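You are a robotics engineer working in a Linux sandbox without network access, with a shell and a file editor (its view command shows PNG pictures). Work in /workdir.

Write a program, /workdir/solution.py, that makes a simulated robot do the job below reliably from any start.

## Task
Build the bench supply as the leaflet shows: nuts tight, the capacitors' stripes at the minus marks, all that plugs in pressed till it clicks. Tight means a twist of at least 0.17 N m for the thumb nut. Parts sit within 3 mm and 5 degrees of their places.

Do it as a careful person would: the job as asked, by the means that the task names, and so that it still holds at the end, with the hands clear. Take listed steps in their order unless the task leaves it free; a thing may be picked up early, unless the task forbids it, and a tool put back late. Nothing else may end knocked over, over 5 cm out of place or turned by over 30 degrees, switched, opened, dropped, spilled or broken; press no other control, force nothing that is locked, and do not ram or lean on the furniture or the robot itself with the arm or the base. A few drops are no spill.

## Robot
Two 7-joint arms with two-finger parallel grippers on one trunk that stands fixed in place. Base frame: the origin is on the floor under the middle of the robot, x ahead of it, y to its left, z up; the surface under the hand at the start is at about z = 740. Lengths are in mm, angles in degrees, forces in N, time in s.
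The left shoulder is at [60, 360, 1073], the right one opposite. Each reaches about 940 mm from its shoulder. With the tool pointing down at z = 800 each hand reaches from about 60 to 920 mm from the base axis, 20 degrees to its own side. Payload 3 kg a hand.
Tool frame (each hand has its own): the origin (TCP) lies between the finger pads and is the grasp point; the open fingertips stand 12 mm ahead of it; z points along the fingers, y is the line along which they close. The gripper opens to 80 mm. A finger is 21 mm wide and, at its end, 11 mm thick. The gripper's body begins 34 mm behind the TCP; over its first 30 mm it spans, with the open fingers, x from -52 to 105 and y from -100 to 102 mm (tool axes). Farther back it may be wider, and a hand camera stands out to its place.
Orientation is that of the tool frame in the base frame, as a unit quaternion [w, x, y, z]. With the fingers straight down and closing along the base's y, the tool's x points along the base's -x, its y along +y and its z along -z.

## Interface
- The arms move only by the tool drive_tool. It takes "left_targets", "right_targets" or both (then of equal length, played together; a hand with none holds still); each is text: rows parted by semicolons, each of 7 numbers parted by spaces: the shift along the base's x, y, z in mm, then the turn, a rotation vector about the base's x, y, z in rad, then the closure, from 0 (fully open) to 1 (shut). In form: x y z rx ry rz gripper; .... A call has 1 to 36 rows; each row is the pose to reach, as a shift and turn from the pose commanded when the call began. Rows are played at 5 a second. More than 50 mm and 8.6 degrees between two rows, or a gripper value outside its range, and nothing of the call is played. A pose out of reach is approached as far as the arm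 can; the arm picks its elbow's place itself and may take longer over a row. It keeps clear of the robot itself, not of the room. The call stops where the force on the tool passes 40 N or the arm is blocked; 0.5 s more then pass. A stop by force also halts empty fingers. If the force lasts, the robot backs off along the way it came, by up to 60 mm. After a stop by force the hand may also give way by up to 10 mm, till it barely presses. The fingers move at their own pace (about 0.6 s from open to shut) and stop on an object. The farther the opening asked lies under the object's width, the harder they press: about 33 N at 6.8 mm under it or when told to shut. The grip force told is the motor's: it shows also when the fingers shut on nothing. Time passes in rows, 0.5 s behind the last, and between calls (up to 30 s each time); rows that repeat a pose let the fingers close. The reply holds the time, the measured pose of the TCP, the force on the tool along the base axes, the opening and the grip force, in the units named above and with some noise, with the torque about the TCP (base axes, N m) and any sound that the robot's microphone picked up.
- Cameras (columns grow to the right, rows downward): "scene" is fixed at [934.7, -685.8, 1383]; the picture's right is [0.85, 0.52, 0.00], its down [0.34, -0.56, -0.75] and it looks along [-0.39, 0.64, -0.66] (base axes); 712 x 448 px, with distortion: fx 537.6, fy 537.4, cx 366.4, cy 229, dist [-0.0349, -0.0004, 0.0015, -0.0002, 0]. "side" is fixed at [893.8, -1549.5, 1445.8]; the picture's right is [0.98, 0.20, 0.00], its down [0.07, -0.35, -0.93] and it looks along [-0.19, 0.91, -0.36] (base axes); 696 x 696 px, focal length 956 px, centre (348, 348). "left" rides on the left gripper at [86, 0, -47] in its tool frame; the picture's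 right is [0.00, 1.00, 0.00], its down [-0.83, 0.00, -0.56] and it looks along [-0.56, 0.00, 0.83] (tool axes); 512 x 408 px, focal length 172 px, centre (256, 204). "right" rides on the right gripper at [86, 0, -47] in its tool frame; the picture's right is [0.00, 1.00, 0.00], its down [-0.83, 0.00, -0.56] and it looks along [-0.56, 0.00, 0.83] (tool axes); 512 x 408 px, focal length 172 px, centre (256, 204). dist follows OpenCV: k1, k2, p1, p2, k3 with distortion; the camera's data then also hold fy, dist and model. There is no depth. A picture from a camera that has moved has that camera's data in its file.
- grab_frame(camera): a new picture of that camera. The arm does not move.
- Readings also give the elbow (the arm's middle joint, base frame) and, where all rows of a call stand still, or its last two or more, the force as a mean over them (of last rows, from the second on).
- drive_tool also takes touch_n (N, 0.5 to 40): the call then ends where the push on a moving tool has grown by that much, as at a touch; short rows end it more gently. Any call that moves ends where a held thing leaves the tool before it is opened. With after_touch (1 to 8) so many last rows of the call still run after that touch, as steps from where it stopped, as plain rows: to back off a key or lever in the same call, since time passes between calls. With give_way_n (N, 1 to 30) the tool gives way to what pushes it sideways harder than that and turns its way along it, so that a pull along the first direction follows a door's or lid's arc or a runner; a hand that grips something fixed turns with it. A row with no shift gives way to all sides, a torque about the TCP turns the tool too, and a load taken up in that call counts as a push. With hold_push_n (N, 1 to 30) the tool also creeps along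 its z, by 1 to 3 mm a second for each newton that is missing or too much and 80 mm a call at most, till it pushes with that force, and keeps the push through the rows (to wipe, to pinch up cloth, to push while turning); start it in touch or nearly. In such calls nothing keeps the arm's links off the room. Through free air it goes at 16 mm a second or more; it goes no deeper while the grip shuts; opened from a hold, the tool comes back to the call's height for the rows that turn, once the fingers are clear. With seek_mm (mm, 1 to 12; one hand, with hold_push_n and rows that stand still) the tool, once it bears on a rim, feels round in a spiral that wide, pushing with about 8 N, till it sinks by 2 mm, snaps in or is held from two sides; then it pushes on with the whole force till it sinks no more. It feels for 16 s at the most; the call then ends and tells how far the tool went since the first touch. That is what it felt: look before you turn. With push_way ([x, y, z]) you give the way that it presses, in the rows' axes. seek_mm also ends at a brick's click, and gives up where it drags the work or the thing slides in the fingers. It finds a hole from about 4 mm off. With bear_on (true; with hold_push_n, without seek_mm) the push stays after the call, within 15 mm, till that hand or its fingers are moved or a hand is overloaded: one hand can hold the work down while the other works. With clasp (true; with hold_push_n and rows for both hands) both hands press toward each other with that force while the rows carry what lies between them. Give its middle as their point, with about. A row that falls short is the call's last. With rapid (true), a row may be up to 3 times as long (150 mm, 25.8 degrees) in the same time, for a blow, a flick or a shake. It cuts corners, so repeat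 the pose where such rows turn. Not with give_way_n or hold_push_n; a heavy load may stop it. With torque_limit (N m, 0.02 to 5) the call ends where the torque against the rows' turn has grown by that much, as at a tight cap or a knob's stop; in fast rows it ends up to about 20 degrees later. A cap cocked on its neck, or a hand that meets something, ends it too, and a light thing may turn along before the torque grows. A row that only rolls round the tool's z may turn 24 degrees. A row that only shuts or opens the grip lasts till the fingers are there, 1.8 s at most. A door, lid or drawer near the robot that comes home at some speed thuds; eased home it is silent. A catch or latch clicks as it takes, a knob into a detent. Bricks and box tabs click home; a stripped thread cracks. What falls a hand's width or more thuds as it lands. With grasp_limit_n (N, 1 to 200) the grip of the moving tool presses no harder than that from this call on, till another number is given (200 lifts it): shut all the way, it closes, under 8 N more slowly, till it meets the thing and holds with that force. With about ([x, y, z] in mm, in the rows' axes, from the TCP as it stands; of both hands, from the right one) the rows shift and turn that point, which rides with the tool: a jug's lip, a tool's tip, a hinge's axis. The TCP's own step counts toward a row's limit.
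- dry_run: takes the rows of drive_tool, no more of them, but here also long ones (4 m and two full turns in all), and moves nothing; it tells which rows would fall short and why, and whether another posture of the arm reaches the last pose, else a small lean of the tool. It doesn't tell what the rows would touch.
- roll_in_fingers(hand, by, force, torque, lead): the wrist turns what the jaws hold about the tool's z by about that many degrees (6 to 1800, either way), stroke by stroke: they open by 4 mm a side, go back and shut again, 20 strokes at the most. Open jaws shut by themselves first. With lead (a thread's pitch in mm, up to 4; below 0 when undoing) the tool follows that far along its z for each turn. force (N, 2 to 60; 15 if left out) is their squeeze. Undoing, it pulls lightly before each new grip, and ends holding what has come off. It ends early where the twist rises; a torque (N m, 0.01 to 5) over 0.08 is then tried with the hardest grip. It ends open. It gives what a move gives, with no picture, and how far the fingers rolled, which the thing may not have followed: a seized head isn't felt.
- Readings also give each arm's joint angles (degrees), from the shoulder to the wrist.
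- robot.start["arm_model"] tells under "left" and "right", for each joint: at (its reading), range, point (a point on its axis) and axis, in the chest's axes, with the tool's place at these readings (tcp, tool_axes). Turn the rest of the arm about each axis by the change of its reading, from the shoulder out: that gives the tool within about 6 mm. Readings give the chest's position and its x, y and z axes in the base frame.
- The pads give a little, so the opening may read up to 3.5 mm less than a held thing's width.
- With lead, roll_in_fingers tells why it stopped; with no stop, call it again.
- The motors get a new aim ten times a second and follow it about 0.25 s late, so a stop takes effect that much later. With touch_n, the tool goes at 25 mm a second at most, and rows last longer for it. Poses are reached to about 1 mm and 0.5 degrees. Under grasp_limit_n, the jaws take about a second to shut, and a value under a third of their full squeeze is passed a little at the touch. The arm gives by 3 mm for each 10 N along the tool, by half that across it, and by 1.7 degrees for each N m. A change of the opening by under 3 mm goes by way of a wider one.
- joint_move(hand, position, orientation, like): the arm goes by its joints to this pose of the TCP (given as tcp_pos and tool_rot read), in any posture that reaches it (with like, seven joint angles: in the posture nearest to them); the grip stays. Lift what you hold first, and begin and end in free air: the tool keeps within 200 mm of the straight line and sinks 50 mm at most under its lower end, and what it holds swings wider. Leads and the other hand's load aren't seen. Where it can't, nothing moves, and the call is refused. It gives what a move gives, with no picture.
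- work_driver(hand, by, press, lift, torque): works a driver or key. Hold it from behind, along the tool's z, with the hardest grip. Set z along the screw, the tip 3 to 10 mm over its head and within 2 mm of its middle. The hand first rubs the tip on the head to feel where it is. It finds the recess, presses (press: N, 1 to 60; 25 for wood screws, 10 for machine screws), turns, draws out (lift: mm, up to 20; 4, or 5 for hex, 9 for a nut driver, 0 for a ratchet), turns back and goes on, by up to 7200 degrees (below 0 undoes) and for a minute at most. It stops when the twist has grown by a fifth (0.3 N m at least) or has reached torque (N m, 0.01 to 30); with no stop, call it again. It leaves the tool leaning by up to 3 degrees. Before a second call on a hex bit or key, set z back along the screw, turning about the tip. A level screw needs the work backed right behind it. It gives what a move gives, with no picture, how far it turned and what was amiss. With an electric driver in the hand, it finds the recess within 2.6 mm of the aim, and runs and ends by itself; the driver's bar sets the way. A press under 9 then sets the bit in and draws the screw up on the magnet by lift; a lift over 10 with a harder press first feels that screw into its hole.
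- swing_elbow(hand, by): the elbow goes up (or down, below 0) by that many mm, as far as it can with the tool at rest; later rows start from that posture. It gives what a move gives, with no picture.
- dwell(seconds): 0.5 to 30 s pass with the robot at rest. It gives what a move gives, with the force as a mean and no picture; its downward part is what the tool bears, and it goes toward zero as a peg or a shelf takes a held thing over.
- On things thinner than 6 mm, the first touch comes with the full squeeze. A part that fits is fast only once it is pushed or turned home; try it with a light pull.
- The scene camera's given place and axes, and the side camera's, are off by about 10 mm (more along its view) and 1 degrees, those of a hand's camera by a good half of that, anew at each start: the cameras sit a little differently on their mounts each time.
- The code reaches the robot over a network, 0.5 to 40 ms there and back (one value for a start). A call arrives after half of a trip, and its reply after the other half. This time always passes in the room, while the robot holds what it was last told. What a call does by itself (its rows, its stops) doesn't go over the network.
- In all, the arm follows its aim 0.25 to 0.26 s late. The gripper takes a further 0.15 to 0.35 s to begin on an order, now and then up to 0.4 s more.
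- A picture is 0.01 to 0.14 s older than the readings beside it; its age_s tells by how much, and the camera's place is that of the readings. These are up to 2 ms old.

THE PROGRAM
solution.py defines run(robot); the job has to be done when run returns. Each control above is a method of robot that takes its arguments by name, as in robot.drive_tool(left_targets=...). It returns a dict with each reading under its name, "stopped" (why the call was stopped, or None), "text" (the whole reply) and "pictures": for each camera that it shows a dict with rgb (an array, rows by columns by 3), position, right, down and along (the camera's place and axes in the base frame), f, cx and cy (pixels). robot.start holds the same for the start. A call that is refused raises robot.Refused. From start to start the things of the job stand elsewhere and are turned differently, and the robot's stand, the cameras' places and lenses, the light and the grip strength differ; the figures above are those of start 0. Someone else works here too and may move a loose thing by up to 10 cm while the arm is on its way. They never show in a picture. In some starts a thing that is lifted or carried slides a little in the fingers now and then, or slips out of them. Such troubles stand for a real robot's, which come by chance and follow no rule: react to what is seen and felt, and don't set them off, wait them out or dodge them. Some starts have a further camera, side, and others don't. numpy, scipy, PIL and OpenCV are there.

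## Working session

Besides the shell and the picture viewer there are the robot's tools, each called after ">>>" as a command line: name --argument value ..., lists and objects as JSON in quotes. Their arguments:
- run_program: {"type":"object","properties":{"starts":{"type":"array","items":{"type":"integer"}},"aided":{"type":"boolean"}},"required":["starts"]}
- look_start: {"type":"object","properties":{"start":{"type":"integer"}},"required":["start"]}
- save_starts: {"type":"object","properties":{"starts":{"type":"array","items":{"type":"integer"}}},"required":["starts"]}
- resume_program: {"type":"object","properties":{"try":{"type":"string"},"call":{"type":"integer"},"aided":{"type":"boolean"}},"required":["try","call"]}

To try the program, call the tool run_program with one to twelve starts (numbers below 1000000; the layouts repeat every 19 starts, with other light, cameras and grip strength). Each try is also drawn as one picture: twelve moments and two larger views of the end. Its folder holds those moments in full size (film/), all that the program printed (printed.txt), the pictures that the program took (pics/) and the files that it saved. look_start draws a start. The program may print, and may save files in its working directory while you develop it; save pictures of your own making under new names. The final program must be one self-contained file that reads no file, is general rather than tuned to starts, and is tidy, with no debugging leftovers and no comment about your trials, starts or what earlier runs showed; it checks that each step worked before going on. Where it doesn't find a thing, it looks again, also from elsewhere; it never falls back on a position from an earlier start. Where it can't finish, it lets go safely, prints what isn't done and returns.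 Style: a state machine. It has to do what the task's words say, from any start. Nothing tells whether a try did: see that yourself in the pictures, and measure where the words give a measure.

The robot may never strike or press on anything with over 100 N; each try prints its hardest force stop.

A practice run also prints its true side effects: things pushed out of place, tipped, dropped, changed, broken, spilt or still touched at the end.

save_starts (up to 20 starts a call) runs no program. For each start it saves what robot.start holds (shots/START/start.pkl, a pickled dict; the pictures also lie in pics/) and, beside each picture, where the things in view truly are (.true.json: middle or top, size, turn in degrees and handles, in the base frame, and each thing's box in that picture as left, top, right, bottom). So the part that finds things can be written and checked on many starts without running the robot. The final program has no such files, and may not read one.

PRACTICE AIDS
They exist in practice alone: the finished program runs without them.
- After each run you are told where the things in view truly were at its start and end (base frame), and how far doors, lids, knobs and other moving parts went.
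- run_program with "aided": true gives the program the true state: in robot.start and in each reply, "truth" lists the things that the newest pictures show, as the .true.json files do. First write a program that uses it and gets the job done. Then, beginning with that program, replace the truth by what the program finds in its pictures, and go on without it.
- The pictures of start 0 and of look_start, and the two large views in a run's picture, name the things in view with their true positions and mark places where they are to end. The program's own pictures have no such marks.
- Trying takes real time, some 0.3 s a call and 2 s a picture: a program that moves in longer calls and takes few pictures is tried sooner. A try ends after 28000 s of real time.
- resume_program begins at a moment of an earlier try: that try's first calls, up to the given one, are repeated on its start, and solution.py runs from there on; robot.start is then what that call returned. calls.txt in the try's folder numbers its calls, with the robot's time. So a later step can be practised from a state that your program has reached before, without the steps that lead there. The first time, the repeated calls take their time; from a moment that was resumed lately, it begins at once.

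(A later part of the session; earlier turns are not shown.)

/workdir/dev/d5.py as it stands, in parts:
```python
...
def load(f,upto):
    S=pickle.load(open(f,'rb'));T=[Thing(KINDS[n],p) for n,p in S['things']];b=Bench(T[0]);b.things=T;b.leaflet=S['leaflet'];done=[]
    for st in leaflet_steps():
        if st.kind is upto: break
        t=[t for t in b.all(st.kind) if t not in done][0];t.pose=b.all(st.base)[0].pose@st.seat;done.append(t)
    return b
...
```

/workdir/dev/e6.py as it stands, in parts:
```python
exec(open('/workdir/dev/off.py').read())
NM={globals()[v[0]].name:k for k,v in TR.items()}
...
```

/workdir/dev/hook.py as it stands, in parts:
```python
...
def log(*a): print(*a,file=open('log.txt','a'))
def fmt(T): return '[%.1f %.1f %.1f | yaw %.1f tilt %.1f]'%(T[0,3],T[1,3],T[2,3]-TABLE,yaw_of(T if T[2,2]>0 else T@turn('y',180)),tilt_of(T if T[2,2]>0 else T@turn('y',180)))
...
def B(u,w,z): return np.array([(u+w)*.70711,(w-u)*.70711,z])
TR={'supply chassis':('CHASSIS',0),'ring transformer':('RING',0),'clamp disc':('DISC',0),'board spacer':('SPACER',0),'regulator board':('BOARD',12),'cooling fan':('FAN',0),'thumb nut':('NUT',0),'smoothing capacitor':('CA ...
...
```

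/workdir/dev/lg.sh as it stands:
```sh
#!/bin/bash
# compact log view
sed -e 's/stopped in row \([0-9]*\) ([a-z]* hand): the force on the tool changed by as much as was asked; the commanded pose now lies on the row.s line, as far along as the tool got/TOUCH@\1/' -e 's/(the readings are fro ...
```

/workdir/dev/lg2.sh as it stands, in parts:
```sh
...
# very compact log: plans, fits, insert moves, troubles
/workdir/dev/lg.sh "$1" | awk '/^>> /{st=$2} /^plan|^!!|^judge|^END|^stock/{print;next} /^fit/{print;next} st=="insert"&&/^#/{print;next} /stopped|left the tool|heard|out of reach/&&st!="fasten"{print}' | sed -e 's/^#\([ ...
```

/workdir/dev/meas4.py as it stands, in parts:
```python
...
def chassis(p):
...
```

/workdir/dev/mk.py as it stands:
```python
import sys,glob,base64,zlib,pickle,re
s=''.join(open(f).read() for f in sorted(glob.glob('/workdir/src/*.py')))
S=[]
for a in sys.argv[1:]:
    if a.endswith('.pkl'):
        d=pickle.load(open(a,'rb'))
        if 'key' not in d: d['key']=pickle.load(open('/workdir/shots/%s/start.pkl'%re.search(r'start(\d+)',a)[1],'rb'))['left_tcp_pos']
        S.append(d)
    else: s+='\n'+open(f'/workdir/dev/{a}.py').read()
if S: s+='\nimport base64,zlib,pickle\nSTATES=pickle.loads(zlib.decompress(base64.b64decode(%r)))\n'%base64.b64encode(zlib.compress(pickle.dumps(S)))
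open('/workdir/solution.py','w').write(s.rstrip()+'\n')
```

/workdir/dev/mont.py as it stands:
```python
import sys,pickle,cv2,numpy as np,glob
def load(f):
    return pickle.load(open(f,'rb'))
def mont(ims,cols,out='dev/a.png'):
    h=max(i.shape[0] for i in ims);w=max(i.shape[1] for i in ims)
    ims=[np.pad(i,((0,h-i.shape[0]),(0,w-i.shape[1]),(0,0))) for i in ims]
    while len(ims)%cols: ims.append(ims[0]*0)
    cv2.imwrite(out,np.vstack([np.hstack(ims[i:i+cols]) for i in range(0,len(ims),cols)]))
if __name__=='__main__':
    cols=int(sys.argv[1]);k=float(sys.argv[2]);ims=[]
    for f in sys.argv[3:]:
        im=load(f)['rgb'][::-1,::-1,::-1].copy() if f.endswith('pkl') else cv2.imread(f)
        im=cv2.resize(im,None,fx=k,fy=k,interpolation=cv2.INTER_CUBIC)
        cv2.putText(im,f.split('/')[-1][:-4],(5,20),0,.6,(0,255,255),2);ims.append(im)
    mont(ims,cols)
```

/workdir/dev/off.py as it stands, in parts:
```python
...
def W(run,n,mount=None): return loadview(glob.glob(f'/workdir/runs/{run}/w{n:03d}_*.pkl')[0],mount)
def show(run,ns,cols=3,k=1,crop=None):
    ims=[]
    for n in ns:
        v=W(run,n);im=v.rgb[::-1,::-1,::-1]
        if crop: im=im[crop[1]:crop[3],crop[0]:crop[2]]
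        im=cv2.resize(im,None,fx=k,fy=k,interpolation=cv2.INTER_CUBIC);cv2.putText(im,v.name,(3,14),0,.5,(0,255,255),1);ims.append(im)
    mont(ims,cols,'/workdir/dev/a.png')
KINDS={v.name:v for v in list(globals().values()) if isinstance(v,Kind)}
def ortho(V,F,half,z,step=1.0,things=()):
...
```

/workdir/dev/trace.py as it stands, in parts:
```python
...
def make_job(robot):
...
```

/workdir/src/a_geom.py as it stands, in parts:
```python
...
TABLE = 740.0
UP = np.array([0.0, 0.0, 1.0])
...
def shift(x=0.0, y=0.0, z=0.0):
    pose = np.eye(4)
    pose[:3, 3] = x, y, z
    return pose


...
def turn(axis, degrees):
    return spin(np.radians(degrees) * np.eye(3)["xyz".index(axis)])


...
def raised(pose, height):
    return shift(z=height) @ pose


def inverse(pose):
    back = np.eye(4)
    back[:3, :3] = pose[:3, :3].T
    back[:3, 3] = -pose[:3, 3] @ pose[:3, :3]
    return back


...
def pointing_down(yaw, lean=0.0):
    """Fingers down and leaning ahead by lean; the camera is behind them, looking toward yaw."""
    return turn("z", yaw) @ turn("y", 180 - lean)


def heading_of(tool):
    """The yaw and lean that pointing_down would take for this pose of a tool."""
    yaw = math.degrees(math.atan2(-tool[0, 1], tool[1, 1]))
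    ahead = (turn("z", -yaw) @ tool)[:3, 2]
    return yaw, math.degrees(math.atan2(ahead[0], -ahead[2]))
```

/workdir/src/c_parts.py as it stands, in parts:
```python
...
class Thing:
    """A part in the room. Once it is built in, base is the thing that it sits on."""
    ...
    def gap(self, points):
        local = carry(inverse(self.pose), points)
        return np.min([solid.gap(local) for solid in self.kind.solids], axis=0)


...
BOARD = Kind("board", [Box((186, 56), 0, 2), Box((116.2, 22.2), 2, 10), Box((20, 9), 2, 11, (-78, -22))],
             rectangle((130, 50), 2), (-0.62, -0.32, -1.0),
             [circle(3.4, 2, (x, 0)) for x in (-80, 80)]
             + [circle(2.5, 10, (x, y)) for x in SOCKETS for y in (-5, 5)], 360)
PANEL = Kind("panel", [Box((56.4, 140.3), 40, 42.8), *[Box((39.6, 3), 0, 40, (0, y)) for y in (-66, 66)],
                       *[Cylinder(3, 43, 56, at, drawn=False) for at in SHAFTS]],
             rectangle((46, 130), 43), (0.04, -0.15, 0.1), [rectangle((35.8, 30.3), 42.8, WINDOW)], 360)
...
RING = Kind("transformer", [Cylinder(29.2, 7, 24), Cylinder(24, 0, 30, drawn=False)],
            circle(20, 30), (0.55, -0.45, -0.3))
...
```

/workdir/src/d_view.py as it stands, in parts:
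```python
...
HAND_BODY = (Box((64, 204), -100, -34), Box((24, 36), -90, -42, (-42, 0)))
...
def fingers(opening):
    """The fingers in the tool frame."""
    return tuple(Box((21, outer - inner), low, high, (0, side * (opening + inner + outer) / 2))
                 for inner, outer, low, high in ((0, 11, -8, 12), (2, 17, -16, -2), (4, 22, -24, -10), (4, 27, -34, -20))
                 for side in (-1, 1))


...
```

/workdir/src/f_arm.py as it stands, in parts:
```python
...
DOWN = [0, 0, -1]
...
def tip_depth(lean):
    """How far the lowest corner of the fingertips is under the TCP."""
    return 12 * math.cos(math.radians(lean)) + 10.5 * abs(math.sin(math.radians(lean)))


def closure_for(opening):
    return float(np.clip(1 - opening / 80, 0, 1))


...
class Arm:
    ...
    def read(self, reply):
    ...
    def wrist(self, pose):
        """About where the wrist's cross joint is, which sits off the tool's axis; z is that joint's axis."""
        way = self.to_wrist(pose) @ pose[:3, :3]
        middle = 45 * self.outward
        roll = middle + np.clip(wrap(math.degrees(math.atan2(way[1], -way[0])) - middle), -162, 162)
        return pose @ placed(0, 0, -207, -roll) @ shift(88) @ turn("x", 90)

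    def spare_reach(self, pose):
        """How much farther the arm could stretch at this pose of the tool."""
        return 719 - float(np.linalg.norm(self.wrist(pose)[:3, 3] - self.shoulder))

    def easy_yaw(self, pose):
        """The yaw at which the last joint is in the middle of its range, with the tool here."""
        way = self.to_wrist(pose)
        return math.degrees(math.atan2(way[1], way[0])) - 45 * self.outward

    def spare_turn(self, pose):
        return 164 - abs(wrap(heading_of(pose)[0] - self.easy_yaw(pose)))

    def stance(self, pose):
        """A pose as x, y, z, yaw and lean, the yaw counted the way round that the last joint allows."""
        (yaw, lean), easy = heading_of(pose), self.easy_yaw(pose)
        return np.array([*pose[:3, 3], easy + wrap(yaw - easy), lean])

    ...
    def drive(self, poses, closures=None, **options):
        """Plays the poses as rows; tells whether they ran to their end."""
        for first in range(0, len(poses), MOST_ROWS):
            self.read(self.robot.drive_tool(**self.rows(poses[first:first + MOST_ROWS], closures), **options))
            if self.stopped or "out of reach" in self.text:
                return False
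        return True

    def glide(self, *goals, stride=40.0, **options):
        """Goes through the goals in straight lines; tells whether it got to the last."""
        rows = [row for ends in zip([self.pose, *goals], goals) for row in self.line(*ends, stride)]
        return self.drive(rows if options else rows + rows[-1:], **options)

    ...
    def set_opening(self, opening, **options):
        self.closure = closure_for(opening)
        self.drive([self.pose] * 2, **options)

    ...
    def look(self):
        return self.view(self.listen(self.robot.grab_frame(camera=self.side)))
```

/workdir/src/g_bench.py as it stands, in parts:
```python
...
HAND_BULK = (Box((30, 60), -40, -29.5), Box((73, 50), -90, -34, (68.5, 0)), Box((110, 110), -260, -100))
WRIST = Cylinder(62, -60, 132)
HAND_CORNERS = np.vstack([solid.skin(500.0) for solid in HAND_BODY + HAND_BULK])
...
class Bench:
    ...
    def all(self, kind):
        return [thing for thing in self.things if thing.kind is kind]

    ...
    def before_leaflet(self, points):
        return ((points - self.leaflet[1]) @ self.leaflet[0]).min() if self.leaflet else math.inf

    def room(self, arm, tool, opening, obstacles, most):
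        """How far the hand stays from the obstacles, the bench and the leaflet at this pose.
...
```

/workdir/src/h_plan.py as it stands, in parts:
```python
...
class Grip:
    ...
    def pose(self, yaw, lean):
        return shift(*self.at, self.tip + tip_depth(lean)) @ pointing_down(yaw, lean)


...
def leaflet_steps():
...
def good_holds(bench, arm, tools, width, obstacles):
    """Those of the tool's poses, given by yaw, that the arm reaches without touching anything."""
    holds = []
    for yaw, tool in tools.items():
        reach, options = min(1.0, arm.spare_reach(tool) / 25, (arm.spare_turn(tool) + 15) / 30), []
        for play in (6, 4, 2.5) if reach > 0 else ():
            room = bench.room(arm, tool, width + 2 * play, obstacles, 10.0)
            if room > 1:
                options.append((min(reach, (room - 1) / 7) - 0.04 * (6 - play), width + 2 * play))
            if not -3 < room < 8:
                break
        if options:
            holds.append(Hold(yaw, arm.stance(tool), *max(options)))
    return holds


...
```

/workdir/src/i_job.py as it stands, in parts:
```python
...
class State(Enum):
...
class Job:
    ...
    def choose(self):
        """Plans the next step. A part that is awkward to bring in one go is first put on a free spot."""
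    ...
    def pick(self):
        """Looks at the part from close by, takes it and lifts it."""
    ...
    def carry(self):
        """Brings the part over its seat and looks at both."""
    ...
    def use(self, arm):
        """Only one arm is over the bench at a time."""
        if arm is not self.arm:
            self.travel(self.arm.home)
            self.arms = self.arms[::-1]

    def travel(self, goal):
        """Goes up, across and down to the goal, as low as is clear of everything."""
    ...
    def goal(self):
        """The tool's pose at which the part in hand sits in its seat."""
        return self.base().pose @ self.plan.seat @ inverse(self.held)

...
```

```bash
cd /workdir; for r in 020_start6 020_start9 020_start12 019_start6 019_start9 019_start12 019_start11 019_start14; do echo == $r; dev/lg.sh runs/$r/log.txt | awk '/plan meter/{go=1} go' | grep -E 'touch_n|heard|^>> (press|rele)|^!!' | sed -e 's/ t=[0-9]*//' -e 's/ -> [-0-9.]* [-0-9.]* / z/' | cut -c1-170 | sed -n 6,15p; done; grep -l "snap, pop" runs/*/log.txt
```

```text
== 020_start6
== 020_start9
== 020_start12
== 019_start6
#442 r n=10 [0.0, 0.7, -14.6] {touch_n: 4} z83.1 F[1.7, 1.8, 0.6] op 42.7 g 30 TOUCH@5 err [ 0.1 -0. 15.7] [ 0.2 -0.1 -0. ]
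#443 r n=11 [0.0, 0.0, -12.7] {touch_n: 8} z70.9 F[4.0, 3.6, 0.9] op 42.7 g 29 err [0. 0.4 3.5] [-0.1 0.2 0.1]
>> release meter
>> press meter
#448 r n=6 [-0.5, 0.5, -15.5] {touch_n: 4} z81.8 F[-0.4, -0.3, -0.2] op 0.0 g 22 
#449 r n=9 [0.0, 0.0, -9.5] {touch_n: 4} z76.4 F[0.0, -0.1, 0.9] op 0.0 g 23 heard: snap / TOUCH@8
#454 r n=8 [2.2, -1.1, -41.7] {touch_n: 5} z23.2 F[0.0, 0.4, 0.4] op 32.0 g 0 
#455 r n=3 [-0.5, 0.9, -4.5] {touch_n: 5} z18.1 F[-0.3, 0.1, 0.3] op 32.0 g 0 
#460 r n=6 [2.2, 2.7, -22.6] {touch_n: 4} z85.2 F[-0.6, 0.0, 0.0] op 19.0 g 28 err [-0.7 0.2 18.4] [-0.1 -0.1 -0.3]
#461 r n=5 [-0.7, 0.4, -4.4] {touch_n: 4} z83.3 F[-0.4, 0.4, -0.9] op 19.0 g 30 TOUCH@5 err [ 0.2 0.4 16.5] [-0.1 -0.1 -0.3]
== 019_start9
== 019_start12
#562 r n=10 [-0.8, -0.2, -14.8] {touch_n: 4} z72.1 F[1.4, 2.2, -0.8] op 42.9 g 34 err [-0.4 0.5 4.3] [ 0.1 -0.1 -0.2]
>> release meter
>> press meter
#567 r n=5 [0.1, 0.4, -12.7] {touch_n: 4} z82.1 F[-0.5, 0.3, 0.5] op 0.0 g 26 
#568 r n=9 [0.0, 0.0, -9.8] {touch_n: 4} z76.5 F[-1.3, -0.8, 1.2] op 0.0 g 26 heard: snap / TOUCH@7
#573 r n=8 [0.8, 1.6, -42.4] {touch_n: 5} z20.3 F[-1.1, -0.2, -0.4] op 32.2 g 0 
#574 r n=2 [-0.3, 0.4, -2.8] {touch_n: 5} z17.7 F[-0.5, -0.1, 0.1] op 32.2 g 0 
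#579 r n=5 [1.0, 1.1, -17.1] {touch_n: 4} z90.6 F[-0.2, 0.6, 0.1] op 19.2 g 34 err [-0.7 0.2 18.1] [0.1 0.1 0.2]
#580 r n=5 [-0.7, 0.1, -4.1] {touch_n: 4} z87.7 F[0.4, -0.9, 0.3] op 19.2 g 34 err [-0.6 -0. 15.2] [-0. 0.1 0.2]
#581 r n=3 [-0.5, -0.1, -3.7] {touch_n: 4} z83.3 F[-0.6, 0.3, 0.5] op 19.2 g 34 err [ 0.9 -0.7 10.8] [-0.1 -0.5 -0.4]
== 019_start11
== 019_start14
#467 r n=5 [1.2, 0.9, -17.5] {touch_n: 4} z92.5 F[-0.7, 1.0, 0.6] op 42.8 g 31 err [ 0.8 0.9 24.1] [-0. -0.1 0.1]
#468 r n=5 [-1.2, -0.1, -4.1] {touch_n: 4} z87.6 F[-0.6, -0.3, -0.3] op 42.8 g 31 err [-0.4 0.6 19.2] [0.2 0.3 0.1]
#469 r n=2 [-0.2, -0.5, -1.7] {touch_n: 4} z85.6 F[0.9, 0.1, -0.6] op 42.8 g 32 err [-0.6 0.2 17.2] [ 0. -0.2 0. ]
#470 r n=10 [0.4, -0.7, -14.2] {touch_n: 4} z71.4 F[-0.7, -0.3, 0.0] op 42.8 g 31 err [-0.3 -0.2 3. ] [-0.2 -0. 0.1]
>> release meter
>> press meter
#475 r n=5 [0.7, -0.3, -14.1] {touch_n: 4} z82.4 F[-0.8, -0.1, -0.2] op 0.0 g 24 
#476 r n=9 [0.0, 0.0, -10.1] {touch_n: 4} z76.4 F[0.1, -0.2, 0.9] op 0.0 g 24 heard: snap, pop / TOUCH@7
#477 r n=7 [0.0, 0.0, -6.6] {touch_n: 9} z76.4 F[-0.4, 0.1, -0.5] op 0.0 g 25 TOUCH@6
#478 r n=9 [0.0, 0.0, -9.6] {touch_n: 15} z76.4 F[-0.9, -0.3, 2.0] op 0.0 g 24 TOUCH@9
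runs/016_start0/log.txt
runs/018_start3/log.txt
runs/019_start14/log.txt
```

```bash
cd /workdir; dev/lg.sh runs/019_start14/log.txt | awk '/^#476/{go=1} go' | sed -e 's/ t=[0-9]*//' | cut -c1-190 | head -24; for r in 016_start0 018_start3; do echo == $r;  dev/lg.sh runs/$r/log.txt | awk '/snap, pop/{go=1} go' | sed -e 's/ t=[0-9]*//' | cut -c1-190 | head -16; done
```

```text
#476 r n=9 [0.0, 0.0, -10.1] {touch_n: 4} -> 697.8 -126.6 76.4 F[0.1, -0.2, 0.9] op 0.0 g 24 heard: snap, pop / TOUCH@7
#477 r n=7 [0.0, 0.0, -6.6] {touch_n: 9} -> 697.8 -125.7 76.4 F[-0.4, 0.1, -0.5] op 0.0 g 25 TOUCH@6
#478 r n=9 [0.0, 0.0, -9.6] {touch_n: 15} -> 696.9 -125.0 76.4 F[-0.9, -0.3, 2.0] op 0.0 g 24 TOUCH@9
#479 r n=6 [0.0, 0.0, 30.0] -> 696.4 -127.4 106.3 F[0.0, -0.4, 0.1] op 0.0 g 24 
#480 r n=6 [-64.0, 83.9, -12.6] -> 632.5 -42.2 92.4 F[-0.1, 0.3, -0.4] op 0.0 g 24 
#481 r n=5 [-0.1, -1.3, -12.7] {touch_n: 4} -> 633.6 -42.6 80.2 F[0.2, 0.0, -0.9] op 0.0 g 24 
#482 r n=9 [0.0, 0.0, -10.5] {touch_n: 4} -> 632.0 -42.4 74.3 F[-0.3, 1.2, -1.4] op 0.0 g 24 TOUCH@8
#483 r n=7 [0.0, 0.0, -7.1] {touch_n: 9} -> 632.3 -42.3 74.4 F[0.2, -0.1, 0.5] op 0.0 g 24 TOUCH@5
#484 r n=9 [0.0, 0.0, -10.2] {touch_n: 15} -> 632.7 -42.9 74.1 F[-0.5, 0.3, 0.5] op 0.0 g 24 TOUCH@6
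#485 r n=6 [0.0, 0.0, 30.0] -> 633.1 -43.6 104.7 F[-0.4, 0.0, 0.4] op 0.0 g 24 
#486 r n=4 [-27.3, 28.6, -16.9] -> 606.5 -13.3 87.6 F[-0.1, -0.7, -0.1] op 0.0 g 24 
#487 r n=5 [-0.7, -1.7, -13.8] {touch_n: 4} -> 605.1 -15.9 74.5 F[0.1, 0.5, -0.3] op 0.0 g 24 
#488 r n=10 [0.0, 0.0, -10.7] {touch_n: 4} -> 604.9 -16.3 68.1 F[-0.2, 0.5, 0.2] op 0.0 g 24 TOUCH@9
#489 r n=7 [0.0, 0.0, -6.8] {touch_n: 9} -> 604.3 -16.5 68.1 F[0.6, -0.2, 0.4] op 0.0 g 24 TOUCH@5
#490 r n=9 [0.0, 0.0, -9.8] {touch_n: 15} -> 604.7 -16.2 68.1 F[-1.1, -0.5, 0.6] op 0.0 g 24 TOUCH@7
#491 r n=6 [0.0, 0.0, 30.0] -> 605.5 -16.8 96.6 F[0.7, 0.2, -0.6] op 0.0 g 24 
#492 r n=12 [-91.4, -29.0, -17.9] -> 513.2 -46.7 79.4 F[0.5, 0.5, 1.0] op 0.0 g 23 
#493 r n=5 [0.9, 0.9, -14.7] {touch_n: 4} -> 515.3 -44.9 65.4 F[-0.3, 0.1, 0.7] op 0.0 g 24 
#494 r n=10 [0.0, 0.0, -10.7] {touch_n: 4} -> 514.1 -44.1 59.2 F[-0.1, 0.5, -0.1] op 0.0 g 24 TOUCH@7
#495 r n=7 [0.0, 0.0, -7.0] {touch_n: 9} -> 514.1 -45.4 59.2 F[0.7, 0.2, -0.4] op 0.0 g 24 TOUCH@5
#496 r n=9 [0.0, 0.0, -10.0] {touch_n: 15} -> 514.1 -45.3 59.1 F[-1.0, -1.4, 2.4] op 0.0 g 23 TOUCH@6
#497 r n=6 [0.0, 0.0, 30.0] -> 514.2 -44.7 88.1 F[0.2, 0.1, 0.6] op 0.0 g 24 
#498 r n=8 [61.1, -65.8, -1.4] -> 575.7 -109.7 87.0 F[1.0, 0.1, -0.4] op 0.0 g 24 
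#499 r n=5 [-0.4, -0.8, -14.3] {touch_n: 4} -> 575.5 -110.0 72.5 F[0.4, -0.5, -0.5] op 0.0 g 24 
== 016_start0
#468 r n=13 [-0.2, -0.9, -21.7] {touch_n: 4} -> 711.1 -82.3 74.3 F[-0.1, -0.5, -1.1] op 42.8 g 33 heard: snap, pop / TOUCH@11 err [0.2 0.2 1.1] [-0.1 -0.1 0.2]
#469 r n=2 [0.0, 0.0, 0.0] {hold_push_n: 9} -> 711.6 -82.4 73.4 F[-1.3, 1.1, 10.4] op 42.8 g 33 err [0.7 0.4 0.2] [-0.1 -0.1 0.2]
#470 r n=2 [0.0, 0.0, 0.0] {hold_push_n: 14} -> 711.6 -82.4 73.4 F[-1.5, -0.8, 14.2] op 42.8 g 33 err [0.7 0.4 0.2] [-0.2 -0.2 0.1]
#471 r n=2 [0.0, 0.0, 0.0] {hold_push_n: 20} -> 711.7 -82.4 73.4 F[-3.8, -1.6, 18.9] op 42.8 g 33 err [0.8 0.5 0.2] [-0.1 -0.1 0.1]
!! TROUBLE insert Trouble(the meter did not go in)
>> recover meter
#472 r n=9 [0.0, 0.0, 20.8] -> 710.5 -82.5 82.9 F[-0.6, 0.4, -1.1] op 42.8 g 33 
>> carry meter
#473 r n=5 [0.3, 0.1, 31.3] -> 711.0 -82.7 114.0 F[0.6, 0.2, -0.7] op 42.8 g 33 
fit check_hold meter [0.9 0.2 0. ] [-0. -0. 0.] 0.65
fit check_hold meter [-1.2 0.5 0.7] [-0. -0.1 -0.5] 0.71
fit check_base chassis [0.3 0.1 0. ] [ 0. 0. -0.3] 0.23
!! TROUBLE carry Trouble(the chassis is no longer where it was)
>> recover meter
#475 r n=2 [0.0, 0.0, 2.0] -> 711.0 -82.7 115.9 F[-1.1, 0.5, -1.9] op 42.8 g 33 
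>> carry meter
== 018_start3
#61 r n=5 [0.0, 0.0, 0.0] {hold_push_n: 7} -> 678.0 -115.0 73.6 F[-1.9, 0.2, 6.8] op 36.8 g 38 heard: snap, pop err [-0. 0. 0.1] [-0.2 -0. -0.1]
#62 r n=6 [0.0, 0.0, 0.0] {hold_push_n: 7} -> 677.8 -115.0 67.2 F[-3.1, -2.0, 8.3] op 44.4 g 0 heard: snap err [-0.2 -0. -6.3] [-0.1 0. -0. ]
>> release meter
#63 r n=2 [0.0, 0.0, 0.0] -> 677.8 -115.0 67.2 F[-2.5, -2.3, 7.8] op 44.4 g 0 
#64 r n=5 [0.0, 0.0, 10.0] -> 677.4 -114.6 73.5 F[-0.7, -0.4, 0.8] op 44.8 g 0 
#65 r n=3 [0.0, 0.0, 30.0] -> 677.2 -115.1 103.4 F[-0.1, 0.1, -0.1] op 44.8 g 0 
>> check meter
judge check meter [-0. -0. 0.] -0.0 1.00
SOUNDS [snap, snap, pop, snap]
>> choose red knob
#66 dry_run {} every row is in reach
plan red knob PLUG right score 0.81 ease 1.00/1.00 tip 3 w 20.2 skew 0.0 lean -24 yaw 189->64 open 32/32 cpu 1 [838.8 -58.8 0.0 | yaw -41.4 tilt 0.0]
>> pick red knob
#67 r n=11 [161.6, 56.3, -40.2] -> 838.7 -58.4 63.1 F[0.3, -0.7, -0.7] op 32.4 g 0 
judge pick red knob [0.9 0.8 0. ] 0.0 0.56
#69 r n=8 [1.3, -0.4, -40.9] {touch_n: 5} -> 840.0 -59.7 22.3 F[0.4, -0.6, -0.4] op 32.4 g 0 
```

```bash
cd /workdir; cp -r src dev/src_bak3; python3 - <<'E'
import re
p='src/f_arm.py';s=open(p).read()
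s=s.replace('''    def easy_yaw(self, pose):''','''    def spare_bend(self, pose):
        """How much farther the wrist could bend outward at this pose of the tool."""
        way = self.wrist(pose)[:3, 3] - self.shoulder
        length, level = np.linalg.norm(way), np.linalg.norm(way[:2])
        forearm = math.acos(min((length ** 2 + 47624) / (786 * length), 1)) - math.atan2(way[2], level)
        return math.degrees(math.atan2(-pose[2, 2], pose[:2, 2] @ way[:2] / level) - forearm) + 12

    def easy_yaw(self, pose):''')
open(p,'w').write(s)
p='src/h_plan.py';s=open(p).read()
s=s.replace('''reach, options = min(1.0, arm.spare_reach(tool) / 25, (arm.spare_turn(tool) + 15) / 30), []''','''reach, options = arm.comfort(tool), []''')
s+='''def viewpoints(bench, arms, target, height):
    """An arm and its poses for up to four looks at the target from all round, from this height or a bit more."""
    obstacles, best = bench.obstacles(None), (arms[0], [])
    for arm in arms:
        tools = []
        for yaw in range(0, 360, 20):
            options = [shift(*target + rise * UP) @ pointing_down(yaw, lean) @ shift(-30, 0, -height)
                       for rise in (0, 25, 50) for lean in (0, -20, 20, -35)]
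            tools += itertools.islice((tool for tool in options if arm.comfort(tool) > 0.5
                                       and bench.room(arm, tool, 80.0, obstacles, 15.0) > 14), 1)
        tools.sort(key=lambda tool: arm.stance(tool)[3])
        tools = [tools[i] for i in sorted({round(share * (len(tools) - 1)) for share in (0.08, 0.36, 0.64, 0.92)})
                 if tools], len(tools)
        if tools[1] > 12:
            return arm, tools[0]
        best = max(best, (arm, tools[0]), key=lambda entry: len(entry[1]))
    return best


'''
open(p,'w').write(s)
p='src/f_arm.py';s=open(p).read()
s=s.replace('''    def stance(self, pose):''','''    def comfort(self, pose):
        """Up to 1: how far the joints are from their limits; below 0 the pose is out of reach."""
        return min(1.0, self.spare_reach(pose) / 25, (self.spare_turn(pose) + 15) / 30, self.spare_bend(pose) / 10)

    def stance(self, pose):''')
open(p,'w').write(s)
E
cat > dev/x22.py <<'E'
# dataset of dropped parts (practice only) + touch test of the leaning hand
def run(robot):
    j=make_job(robot);b=j.bench;rng=np.random.default_rng(int(abs(robot.start['left_tcp_pos'][0]*10)))
    steps=leaflet_steps();order=[s for s in steps if s.kind not in(RING,BOARD,PANEL)]+[s for s in steps if s.kind in(RING,PANEL,BOARD)]
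    b.things.append(Thing(BOARD,b.chassis.pose@shift(-37,-43,23),b.chassis));b.things.append(Thing(PANEL,b.chassis.pose@shift(101,0,9),b.chassis))
    b.things=[b.things[0]]+b.things[-2:]+b.things[1:-2]
    data=[]
    for i,st in enumerate(order):
        j.todo=[st];j.held=None
        if st.kind in(BOARD,PANEL): b.things=[t for t in b.things if not(t.kind is st.kind and t.base)]
        try:
            if j.choose() is not State.PICK: continue
            origin=j.plan.thing.pose.copy();j.pick();arm=j.arm;thing=j.plan.thing
            k=int(rng.integers(2,9));dr=arm.drive
            def cut(poses,*a,**kw):
                poses=poses[:k+2];return dr(poses,[1.0]*(len(poses)-2)+[closure_for(j.plan.grip.width+12)]*2)
            arm.drive=cut
            try: j.travel(raised(j.goal(),j.plan.step.entry+25))
            except Trouble: pass
            del arm.drive
            arm.closure=closure_for(j.plan.grip.width+12);arm.drive([arm.pose]*2);arm.set_opening(80)
            lost=(arm.pose@j.held)[:3,3];j.held=None;b.things.remove(thing)
            rec=dict(kind=thing.kind.name,origin=origin,lost=lost,wide=[],close=[],things=[(t.kind.name,t.pose) for t in b.things if t.base is None],k=k)
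            arm.glide(raised(arm.pose,30))
            for name,height in(('wide',130),('close',65)):
                target=np.r_[lost[:2],TABLE]
                if name=='close':
                    nm=[n for n,v in TR.items() if globals()[v[0]] is thing.kind]
                    T=[t for t in j.robot.truth if nm and t['name']==nm[0] and all(np.linalg.norm(np.array(t['centre'][:2])-p)>6 for p in [o.pose[:2,3] for o in b.all(thing.kind)]+[d['true']['centre'][:2] for d in data if d.get('true')])]
                    if T: rec['true']=t=min(T,key=lambda t:np.linalg.norm(t['centre']-lost));target=np.array(t['centre'])-5*UP
                    if target[2]<TABLE-20: break
                a,tools=viewpoints(b,j.arms,target,height);j.use(a);a.closure=0.0
                if tools and abs(a.stance(tools[0])[3]-a.stance(a.pose)[3])>abs(a.stance(tools[-1])[3]-a.stance(a.pose)[3]): tools=tools[::-1]
                for tool in tools:
                    try: j.travel(tool)
                    except Trouble: log('!! view stopped')
                    rec[name].append(a.look().name)
            data.append(rec);pickle.dump(data,open('drops.pkl','wb'));log('DROP',thing.kind.name,k,'from',origin[:3,3].round(),'lost',lost.round(),rec.get('true'))
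        except Trouble as e:
            log('!! skipped',st.kind.name,e);j.held=None;j.arm.set_opening(60);j.arm.glide(raised(j.arm.pose,50))
    j.travel(j.arm.home)
E
cat > dev/x23.py <<'E'
# how low can the leaning hand go
def run(robot):
    j=make_job(robot);arm=[a for a in j.arms if a.side=='left'][0];b=j.bench
    arm=[a for a in j.arms if a.side=='right'][0];j.use(arm);obs=b.obstacles(None);arm.closure=closure_for(30)
    for lean in LEANS:
        best=None
        for u in range(-100,200,30):
          for w in range(0,200,25):
            p=b.chassis.pose@shift(150+u,-100+w,0)
            for yaw in range(0,360,30):
                t=shift(*p[:2,3],TABLE+45)@pointing_down(yaw,lean)
                pts=carry(t,HAND_CORNERS);low=pts[np.argsort(pts[:,2])[:2]]
                if arm.comfort(t)<.9 or (low[:,0]+low[:,1]).min()*.707<300: continue
                r=b.room(arm,raised(t,0),30,obs,30.0) if False else min(s.gap(carry(inverse(raised(t,-20)),obs)).min() for s in HAND_BODY+HAND_BULK+fingers(30))
                r=min(r,WRIST.gap(carry(inverse(arm.wrist(raised(t,-20))),obs)).min(),b.before_leaflet(pts))
                if best is None or r>best[0]: best=(r,t)
        log('LEAN',lean,best and (round(best[0]),fmt(best[1])))
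        if not best or best[0]<5: continue
        t=best[1];arm.glide(raised(arm.pose,TABLE+200-arm.pose[2,3]),raised(t,155),raised(t,30));arm.glide(raised(t,-35),stride=2,touch_n=3)
        log('TOUCH lean',lean,heading_of(arm.pose),'tcp z %.1f'%(arm.pose[2,3]-TABLE),'tip depth %.1f'%tip_depth(lean),'model %.1f'%(arm.pose[2,3]-carry(arm.pose,HAND_CORNERS)[:,2].min()),'wrist',arm.wrist(arm.pose)[:3,3].round())
        arm.drive([arm.pose]*2,hold_push_n=6,push_way=DOWN);arm.glide(raised(arm.pose,60))
LEANS=(25,35,45,-45,-55,-65,-75)
E
python3 - <<'E'
import pickle,glob
for f in sorted(glob.glob('/workdir/runs/01[679]_*/st_039.pkl')):
    S=pickle.load(open(f,'rb'));print(f,len(S['things']),S['todo'])
E
python3 dev/mk.py hook trace x23 runs/016_start{0,1,4,8}/st_039.pkl
```

```text
/workdir/runs/016_start0/st_039.pkl 23 19
/workdir/runs/016_start1/st_039.pkl 23 19
/workdir/runs/016_start4/st_039.pkl 23 19
/workdir/runs/016_start8/st_039.pkl 23 19
/workdir/runs/017_start0/st_039.pkl 23 5
/workdir/runs/017_start2/st_039.pkl 23 5
/workdir/runs/017_start3/st_039.pkl 23 5
/workdir/runs/017_start5/st_039.pkl 23 5
/workdir/runs/019_start11/st_039.pkl 23 19
/workdir/runs/019_start12/st_039.pkl 23 19
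/workdir/runs/019_start14/st_039.pkl 23 19
/workdir/runs/019_start6/st_039.pkl 23 19
/workdir/runs/019_start9/st_039.pkl 23 19
```

>>> run_program --starts '[0,1]'

```text
start 0: the program ran to its end; ended at 7 s after 3 calls; force stops 0; side effects: none; picture: runs/021_start0/film.png
truly, at the start (base frame, mm): supply chassis middle [610.0, -46.0, 774.0], turned -40.0 degrees; ring transformer middle [381.0, 87.0, 755.0], turned -45.0 degrees; clamp disc middle [424.0, 28.0, 746.0], turned -45.0 degrees; board spacer middle [454.0, 171.0, 747.0], turned -76.0 degrees; board spacer middle [534.0, 127.0, 747.0], turned -34.0 degrees; regulator board middle [576.0, 187.0, 757.0], turned -45.0 degrees; cooling fan middle [872.0, -286.0, 760.0], turned -34.0 degrees; thumb nut middle [405.0, 182.0, 748.0], turned -55.0 degrees; thumb nut middle [431.0, 132.0, 748.0], turned -25.0 degrees; thumb nut middle [492.0, 86.0, 748.0], turned -31.0 degrees; smoothing capacitor middle [732.0, -286.0, 765.0], turned -45.0 degrees; smoothing capacitor middle [770.0, -325.0, 765.0], turned -45.0 degrees; square rectifier middle [694.0, -248.0, 755.0], turned -45.0 degrees; cube relay middle [750.0, -192.0, 780.0], turned -45.0 degrees; fuse carrier middle [786.0, -228.0, 765.0], turned -45.0 degrees; heat sink middle [824.0, -265.0, 791.0], turned -45.0 degrees
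truly, at the end (base frame, mm): supply chassis middle [610.0, -46.0, 774.0], turned -40.0 degrees; ring transformer middle [381.0, 87.0, 755.0], turned -45.0 degrees; clamp disc middle [424.0, 28.0, 746.0], turned -45.0 degrees; board spacer middle [454.0, 171.0, 747.0], turned -76.0 degrees; board spacer middle [534.0, 127.0, 747.0], turned -34.0 degrees; regulator board middle [576.0, 187.0, 757.0], turned -45.0 degrees; cooling fan middle [872.0, -286.0, 760.0], turned -34.0 degrees; thumb nut middle [405.0, 182.0, 748.0], turned -55.0 degrees; thumb nut middle [431.0, 132.0, 748.0], turned -25.0 degrees; thumb nut middle [492.0, 86.0, 748.0], turned -31.0 degrees; smoothing capacitor middle [732.0, -286.0, 765.0], turned -45.0 degrees; smoothing capacitor middle [770.0, -325.0, 765.0], turned -45.0 degrees; square rectifier middle [694.0, -248.0, 755.0], turned -45.0 degrees; cube relay middle [750.0, -192.0, 780.0], turned -45.0 degrees; fuse carrier middle [786.0, -228.0, 765.0], turned -45.0 degrees; heat sink middle [824.0, -265.0, 791.0], turned -45.0 degrees

start 1: the program ran to its end; ended at 6 s after 3 calls; force stops 0; side effects: none; picture: runs/021_start1/film.png
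truly, at the start (base frame, mm): supply chassis middle [598.0, -62.0, 774.0], turned -41.0 degrees; ring transformer middle [364.0, 108.0, 755.0], turned -37.0 degrees; clamp disc middle [427.0, 25.0, 746.0], turned -43.0 degrees; board spacer middle [538.0, 110.0, 747.0], turned -71.0 degrees; board spacer middle [482.0, 188.0, 747.0], turned -8.0 degrees; regulator board middle [576.0, 187.0, 757.0], turned -45.0 degrees; cooling fan middle [901.0, -216.0, 760.0], turned -39.0 degrees; thumb nut middle [408.0, 182.0, 748.0], turned -34.0 degrees; thumb nut middle [443.0, 91.0, 748.0], turned -37.0 degrees; thumb nut middle [488.0, 68.0, 748.0], turned -52.0 degrees; smoothing capacitor middle [732.0, -286.0, 765.0], turned -45.0 degrees; smoothing capacitor middle [770.0, -325.0, 765.0], turned -45.0 degrees; square rectifier middle [694.0, -248.0, 755.0], turned -45.0 degrees; cube relay middle [750.0, -192.0, 780.0], turned -45.0 degrees; fuse carrier middle [786.0, -228.0, 765.0], turned -45.0 degrees; heat sink middle [824.0, -265.0, 791.0], turned -45.0 degrees
truly, at the end (base frame, mm): supply chassis middle [598.0, -62.0, 774.0], turned -41.0 degrees; ring transformer middle [364.0, 108.0, 755.0], turned -37.0 degrees; clamp disc middle [427.0, 25.0, 746.0], turned -43.0 degrees; board spacer middle [538.0, 110.0, 747.0], turned -71.0 degrees; board spacer middle [482.0, 188.0, 747.0], turned -8.0 degrees; regulator board middle [576.0, 187.0, 757.0], turned -45.0 degrees; cooling fan middle [901.0, -216.0, 760.0], turned -39.0 degrees; thumb nut middle [408.0, 182.0, 748.0], turned -34.0 degrees; thumb nut middle [443.0, 91.0, 748.0], turned -37.0 degrees; thumb nut middle [488.0, 68.0, 748.0], turned -52.0 degrees; smoothing capacitor middle [732.0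, -286.0, 765.0], turned -45.0 degrees; smoothing capacitor middle [770.0, -325.0, 765.0], turned -45.0 degrees; square rectifier middle [694.0, -248.0, 755.0], turned -45.0 degrees; cube relay middle [750.0, -192.0, 780.0], turned -45.0 degrees; fuse carrier middle [786.0, -228.0, 765.0], turned -45.0 degrees; heat sink middle [824.0, -265.0, 791.0], turned -45.0 degrees
```

```bash
cd /workdir; grep LEAN runs/021_start*/log.txt
```

```text
runs/021_start0/log.txt:LEAN 25 (3, '[630.9 -193.0 45.0 | yaw -150.0 tilt 25.0]')
runs/021_start0/log.txt:LEAN 35 (0, '[687.4 -77.6 45.0 | yaw 150.0 tilt 35.0]')
runs/021_start0/log.txt:LEAN 45 (-2, '[719.3 -39.0 45.0 | yaw 120.0 tilt 45.0]')
runs/021_start0/log.txt:LEAN -45 (4, '[772.7 -115.6 45.0 | yaw 150.0 tilt 45.0]')
runs/021_start0/log.txt:LEAN -55 (-2, '[719.3 -39.0 45.0 | yaw -60.0 tilt 55.0]')
runs/021_start0/log.txt:LEAN -65 (-7, '[803.1 -173.1 45.0 | yaw 120.0 tilt 65.0]')
runs/021_start0/log.txt:LEAN -75 (-12, '[632.4 -97.0 45.0 | yaw -90.0 tilt 75.0]')
runs/021_start1/log.txt:LEAN 25 (2, '[614.7 -209.5 45.0 | yaw -150.0 tilt 25.0]')
runs/021_start1/log.txt:LEAN 35 (-5, '[820.5 -157.6 45.0 | yaw -60.0 tilt 35.0]')
runs/021_start1/log.txt:LEAN 45 (-5, '[820.5 -157.6 45.0 | yaw -60.0 tilt 45.0]')
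runs/021_start1/log.txt:LEAN -45 (1, '[686.8 -173.1 45.0 | yaw 150.0 tilt 45.0]')
runs/021_start1/log.txt:LEAN -55 (-3, '[703.4 -154.4 45.0 | yaw 120.0 tilt 55.0]')
runs/021_start1/log.txt:LEAN -65 (-11, '[625.3 -152.2 45.0 | yaw 90.0 tilt 65.0]')
runs/021_start1/log.txt:LEAN -75 (-12, '[653.8 -210.6 45.0 | yaw 120.0 tilt 75.0]')
```

```bash
cd /workdir; cat > dev/e8.py <<'E'
exec(open('/workdir/dev/off.py').read())
run=sys.argv[1];S=pickle.load(open(f'runs/{run}/st_039.pkl','rb'))
V=[W(run,n,S['mounts']['right' if n<=9 else 'left']) for n in range(1,19)]
F=shift(*B(550,470,TABLE))@turn('z',-45)
im=ortho(V,F,(600,300),0,1.0)
for u in range(0,1200,100): cv2.putText(im,str(u),(u+50,590),0,.4,(0,255,255))
for w in range(200,800,100): cv2.putText(im,str(w),(3,770-w),0,.4,(0,255,255))
cv2.imwrite('dev/a.png',im)
E
OMP_NUM_THREADS=1 python3 dev/e8.py 019_start9
```

```text
(no output)
```

View /workdir/dev/a.png

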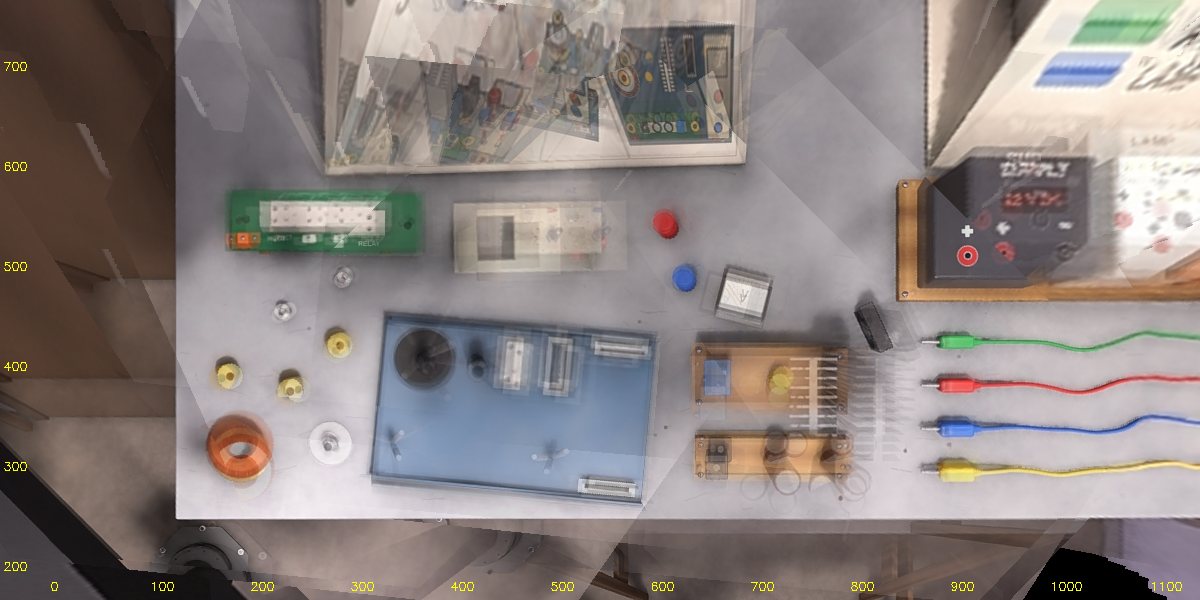

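```bash
cd /workdir; cat > dev/x23.py <<'E'
# how low can the leaning hand go
def run(robot):
    j=make_job(robot);b=j.bench
    arm=[a for a in j.arms if a.side=='right'][0];j.use(arm);arm.closure=closure_for(30)
    for lean in (20,30,40,50,-45,-55,-65):
        t=b.chassis.pose@(shift(-30,-112,50)@pointing_down(-90,lean) if lean>0 else shift(12,-58,50)@pointing_down(90,lean))
        arm.glide(raised(arm.pose,max(1,TABLE+150-arm.pose[2,3])),raised(t,100),raised(t,25));arm.glide(raised(t,-45),stride=2,touch_n=3)
        log('TOUCH lean',lean,np.round(heading_of(arm.pose),1),'tcp over plate %.1f'%(arm.pose[2,3]-TABLE-9),'tip depth %.1f'%tip_depth(lean),'model %.1f'%(arm.pose[2,3]-carry(arm.pose,HAND_CORNERS)[:,2].min()),'wrist',arm.wrist(arm.pose)[:3,3].round(),arm.comfort(t))
        arm.drive([arm.pose]*4,hold_push_n=8,push_way=DOWN)
        M=np.array(robot.dwell(seconds=1)['right_moment']);log('  lever in chassis frame',(np.array([-M[1],M[0],0])/arm.force[2]*1000@b.chassis.pose[:3,:3]).round(),'tcp over plate %.1f'%(arm.pose[2,3]-TABLE-9))
        arm.glide(raised(arm.pose,60))
E
python3 dev/mk.py hook trace x23 runs/019_start9/st_039.pkl
```

```text
(no output)
```

>>> run_program --starts '[9]'

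```text
start 9: the program ran to its end; ended at 96 s after 38 calls; force stops 0; side effects: none; picture: runs/022_start9/film.png
truly, at the start (base frame, mm): supply chassis middle [581.0, -73.0, 774.0], turned -50.0 degrees; ring transformer middle [357.0, 88.0, 755.0], turned -40.0 degrees; clamp disc middle [429.0, 32.0, 746.0], turned -52.0 degrees; board spacer middle [554.0, 138.0, 747.0], turned -41.0 degrees; board spacer middle [489.0, 156.0, 747.0], turned -16.0 degrees; regulator board middle [576.0, 187.0, 757.0], turned -45.0 degrees; cooling fan middle [890.0, -266.0, 760.0], turned -20.0 degrees; thumb nut middle [406.0, 152.0, 748.0], turned -49.0 degrees; thumb nut middle [442.0, 99.0, 748.0], turned -56.0 degrees; thumb nut middle [504.0, 96.0, 748.0], turned -41.0 degrees; smoothing capacitor middle [732.0, -286.0, 765.0], turned -45.0 degrees; smoothing capacitor middle [770.0, -325.0, 765.0], turned -45.0 degrees; square rectifier middle [694.0, -248.0, 755.0], turned -45.0 degrees; cube relay middle [750.0, -192.0, 780.0], turned -45.0 degrees; fuse carrier middle [786.0, -228.0, 765.0], turned -45.0 degrees; heat sink middle [824.0, -265.0, 791.0], turned -45.0 degrees
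truly, at the end (base frame, mm): supply chassis middle [581.0, -73.0, 774.0], turned -50.0 degrees; ring transformer middle [357.0, 88.0, 755.0], turned -40.0 degrees; clamp disc middle [429.0, 32.0, 746.0], turned -52.0 degrees; board spacer middle [554.0, 138.0, 747.0], turned -41.0 degrees; board spacer middle [489.0, 156.0, 747.0], turned -16.0 degrees; regulator board middle [576.0, 187.0, 757.0], turned -45.0 degrees; cooling fan middle [890.0, -266.0, 760.0], turned -20.0 degrees; thumb nut middle [406.0, 152.0, 748.0], turned -49.0 degrees; thumb nut middle [442.0, 99.0, 748.0], turned -56.0 degrees; thumb nut middle [504.0, 96.0, 748.0], turned -41.0 degrees; smoothing capacitor middle [732.0, -286.0, 765.0], turned -45.0 degrees; smoothing capacitor middle [770.0, -325.0, 765.0], turned -45.0 degrees; square rectifier middle [694.0, -248.0, 755.0], turned -45.0 degrees; cube relay middle [750.0, -192.0, 780.0], turned -45.0 degrees; fuse carrier middle [786.0, -228.0, 765.0], turned -45.0 degrees; heat sink middle [824.0, -265.0, 791.0], turned -45.0 degrees
```

```bash
cd /workdir; grep -E "TOUCH l|lever|reach|leant|blocked" runs/022_start*/log.txt | cut -c1-220
```

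```text
TOUCH lean 20 [-140.3   20. ] tcp over plate 6.2 tip depth 14.9 model 4.0 wrist [ 457. -119.  979.] 1.0
  lever in chassis frame [-3. -1.  0.] tcp over plate 6.1
TOUCH lean 30 [-140.2   29.9] tcp over plate 7.6 tip depth 15.6 model 22.9 wrist [488. -93. 979.] 1.0
  lever in chassis frame [20. 31.  0.] tcp over plate 6.6
TOUCH lean 40 [-140.1   40. ] tcp over plate 23.9 tip depth 15.9 model 41.5 wrist [521. -68. 987.] 1.0
  lever in chassis frame [  4. 119.   0.] tcp over plate 22.2
TOUCH lean 50 [-140.2   49.8] tcp over plate 41.0 tip depth 15.8 model 58.3 wrist [545. -44. 990.] 1.0
  lever in chassis frame [-9. 72.  0.] tcp over plate 39.6
TOUCH lean -45 [ 39.7 -44.7] tcp over plate 36.2 tip depth 15.9 model 8.3 wrist [596. -49. 993.] 1.0
  lever in chassis frame [31.  8.  0.] tcp over plate 36.0
TOUCH lean -55 [ 39.5 -55.2] tcp over plate 38.4 tip depth 15.5 model 20.4 wrist [625. -26. 976.] 1.0
  lever in chassis frame [29.  9.  0.] tcp over plate 38.0
TOUCH lean -65 [ 40.1 -64.6] tcp over plate 51.5 tip depth 14.6 model 30.8 wrist [646.  -5. 966.] 0.940101138742275
  lever in chassis frame [-60.  82.   0.] tcp over plate 49.6
```

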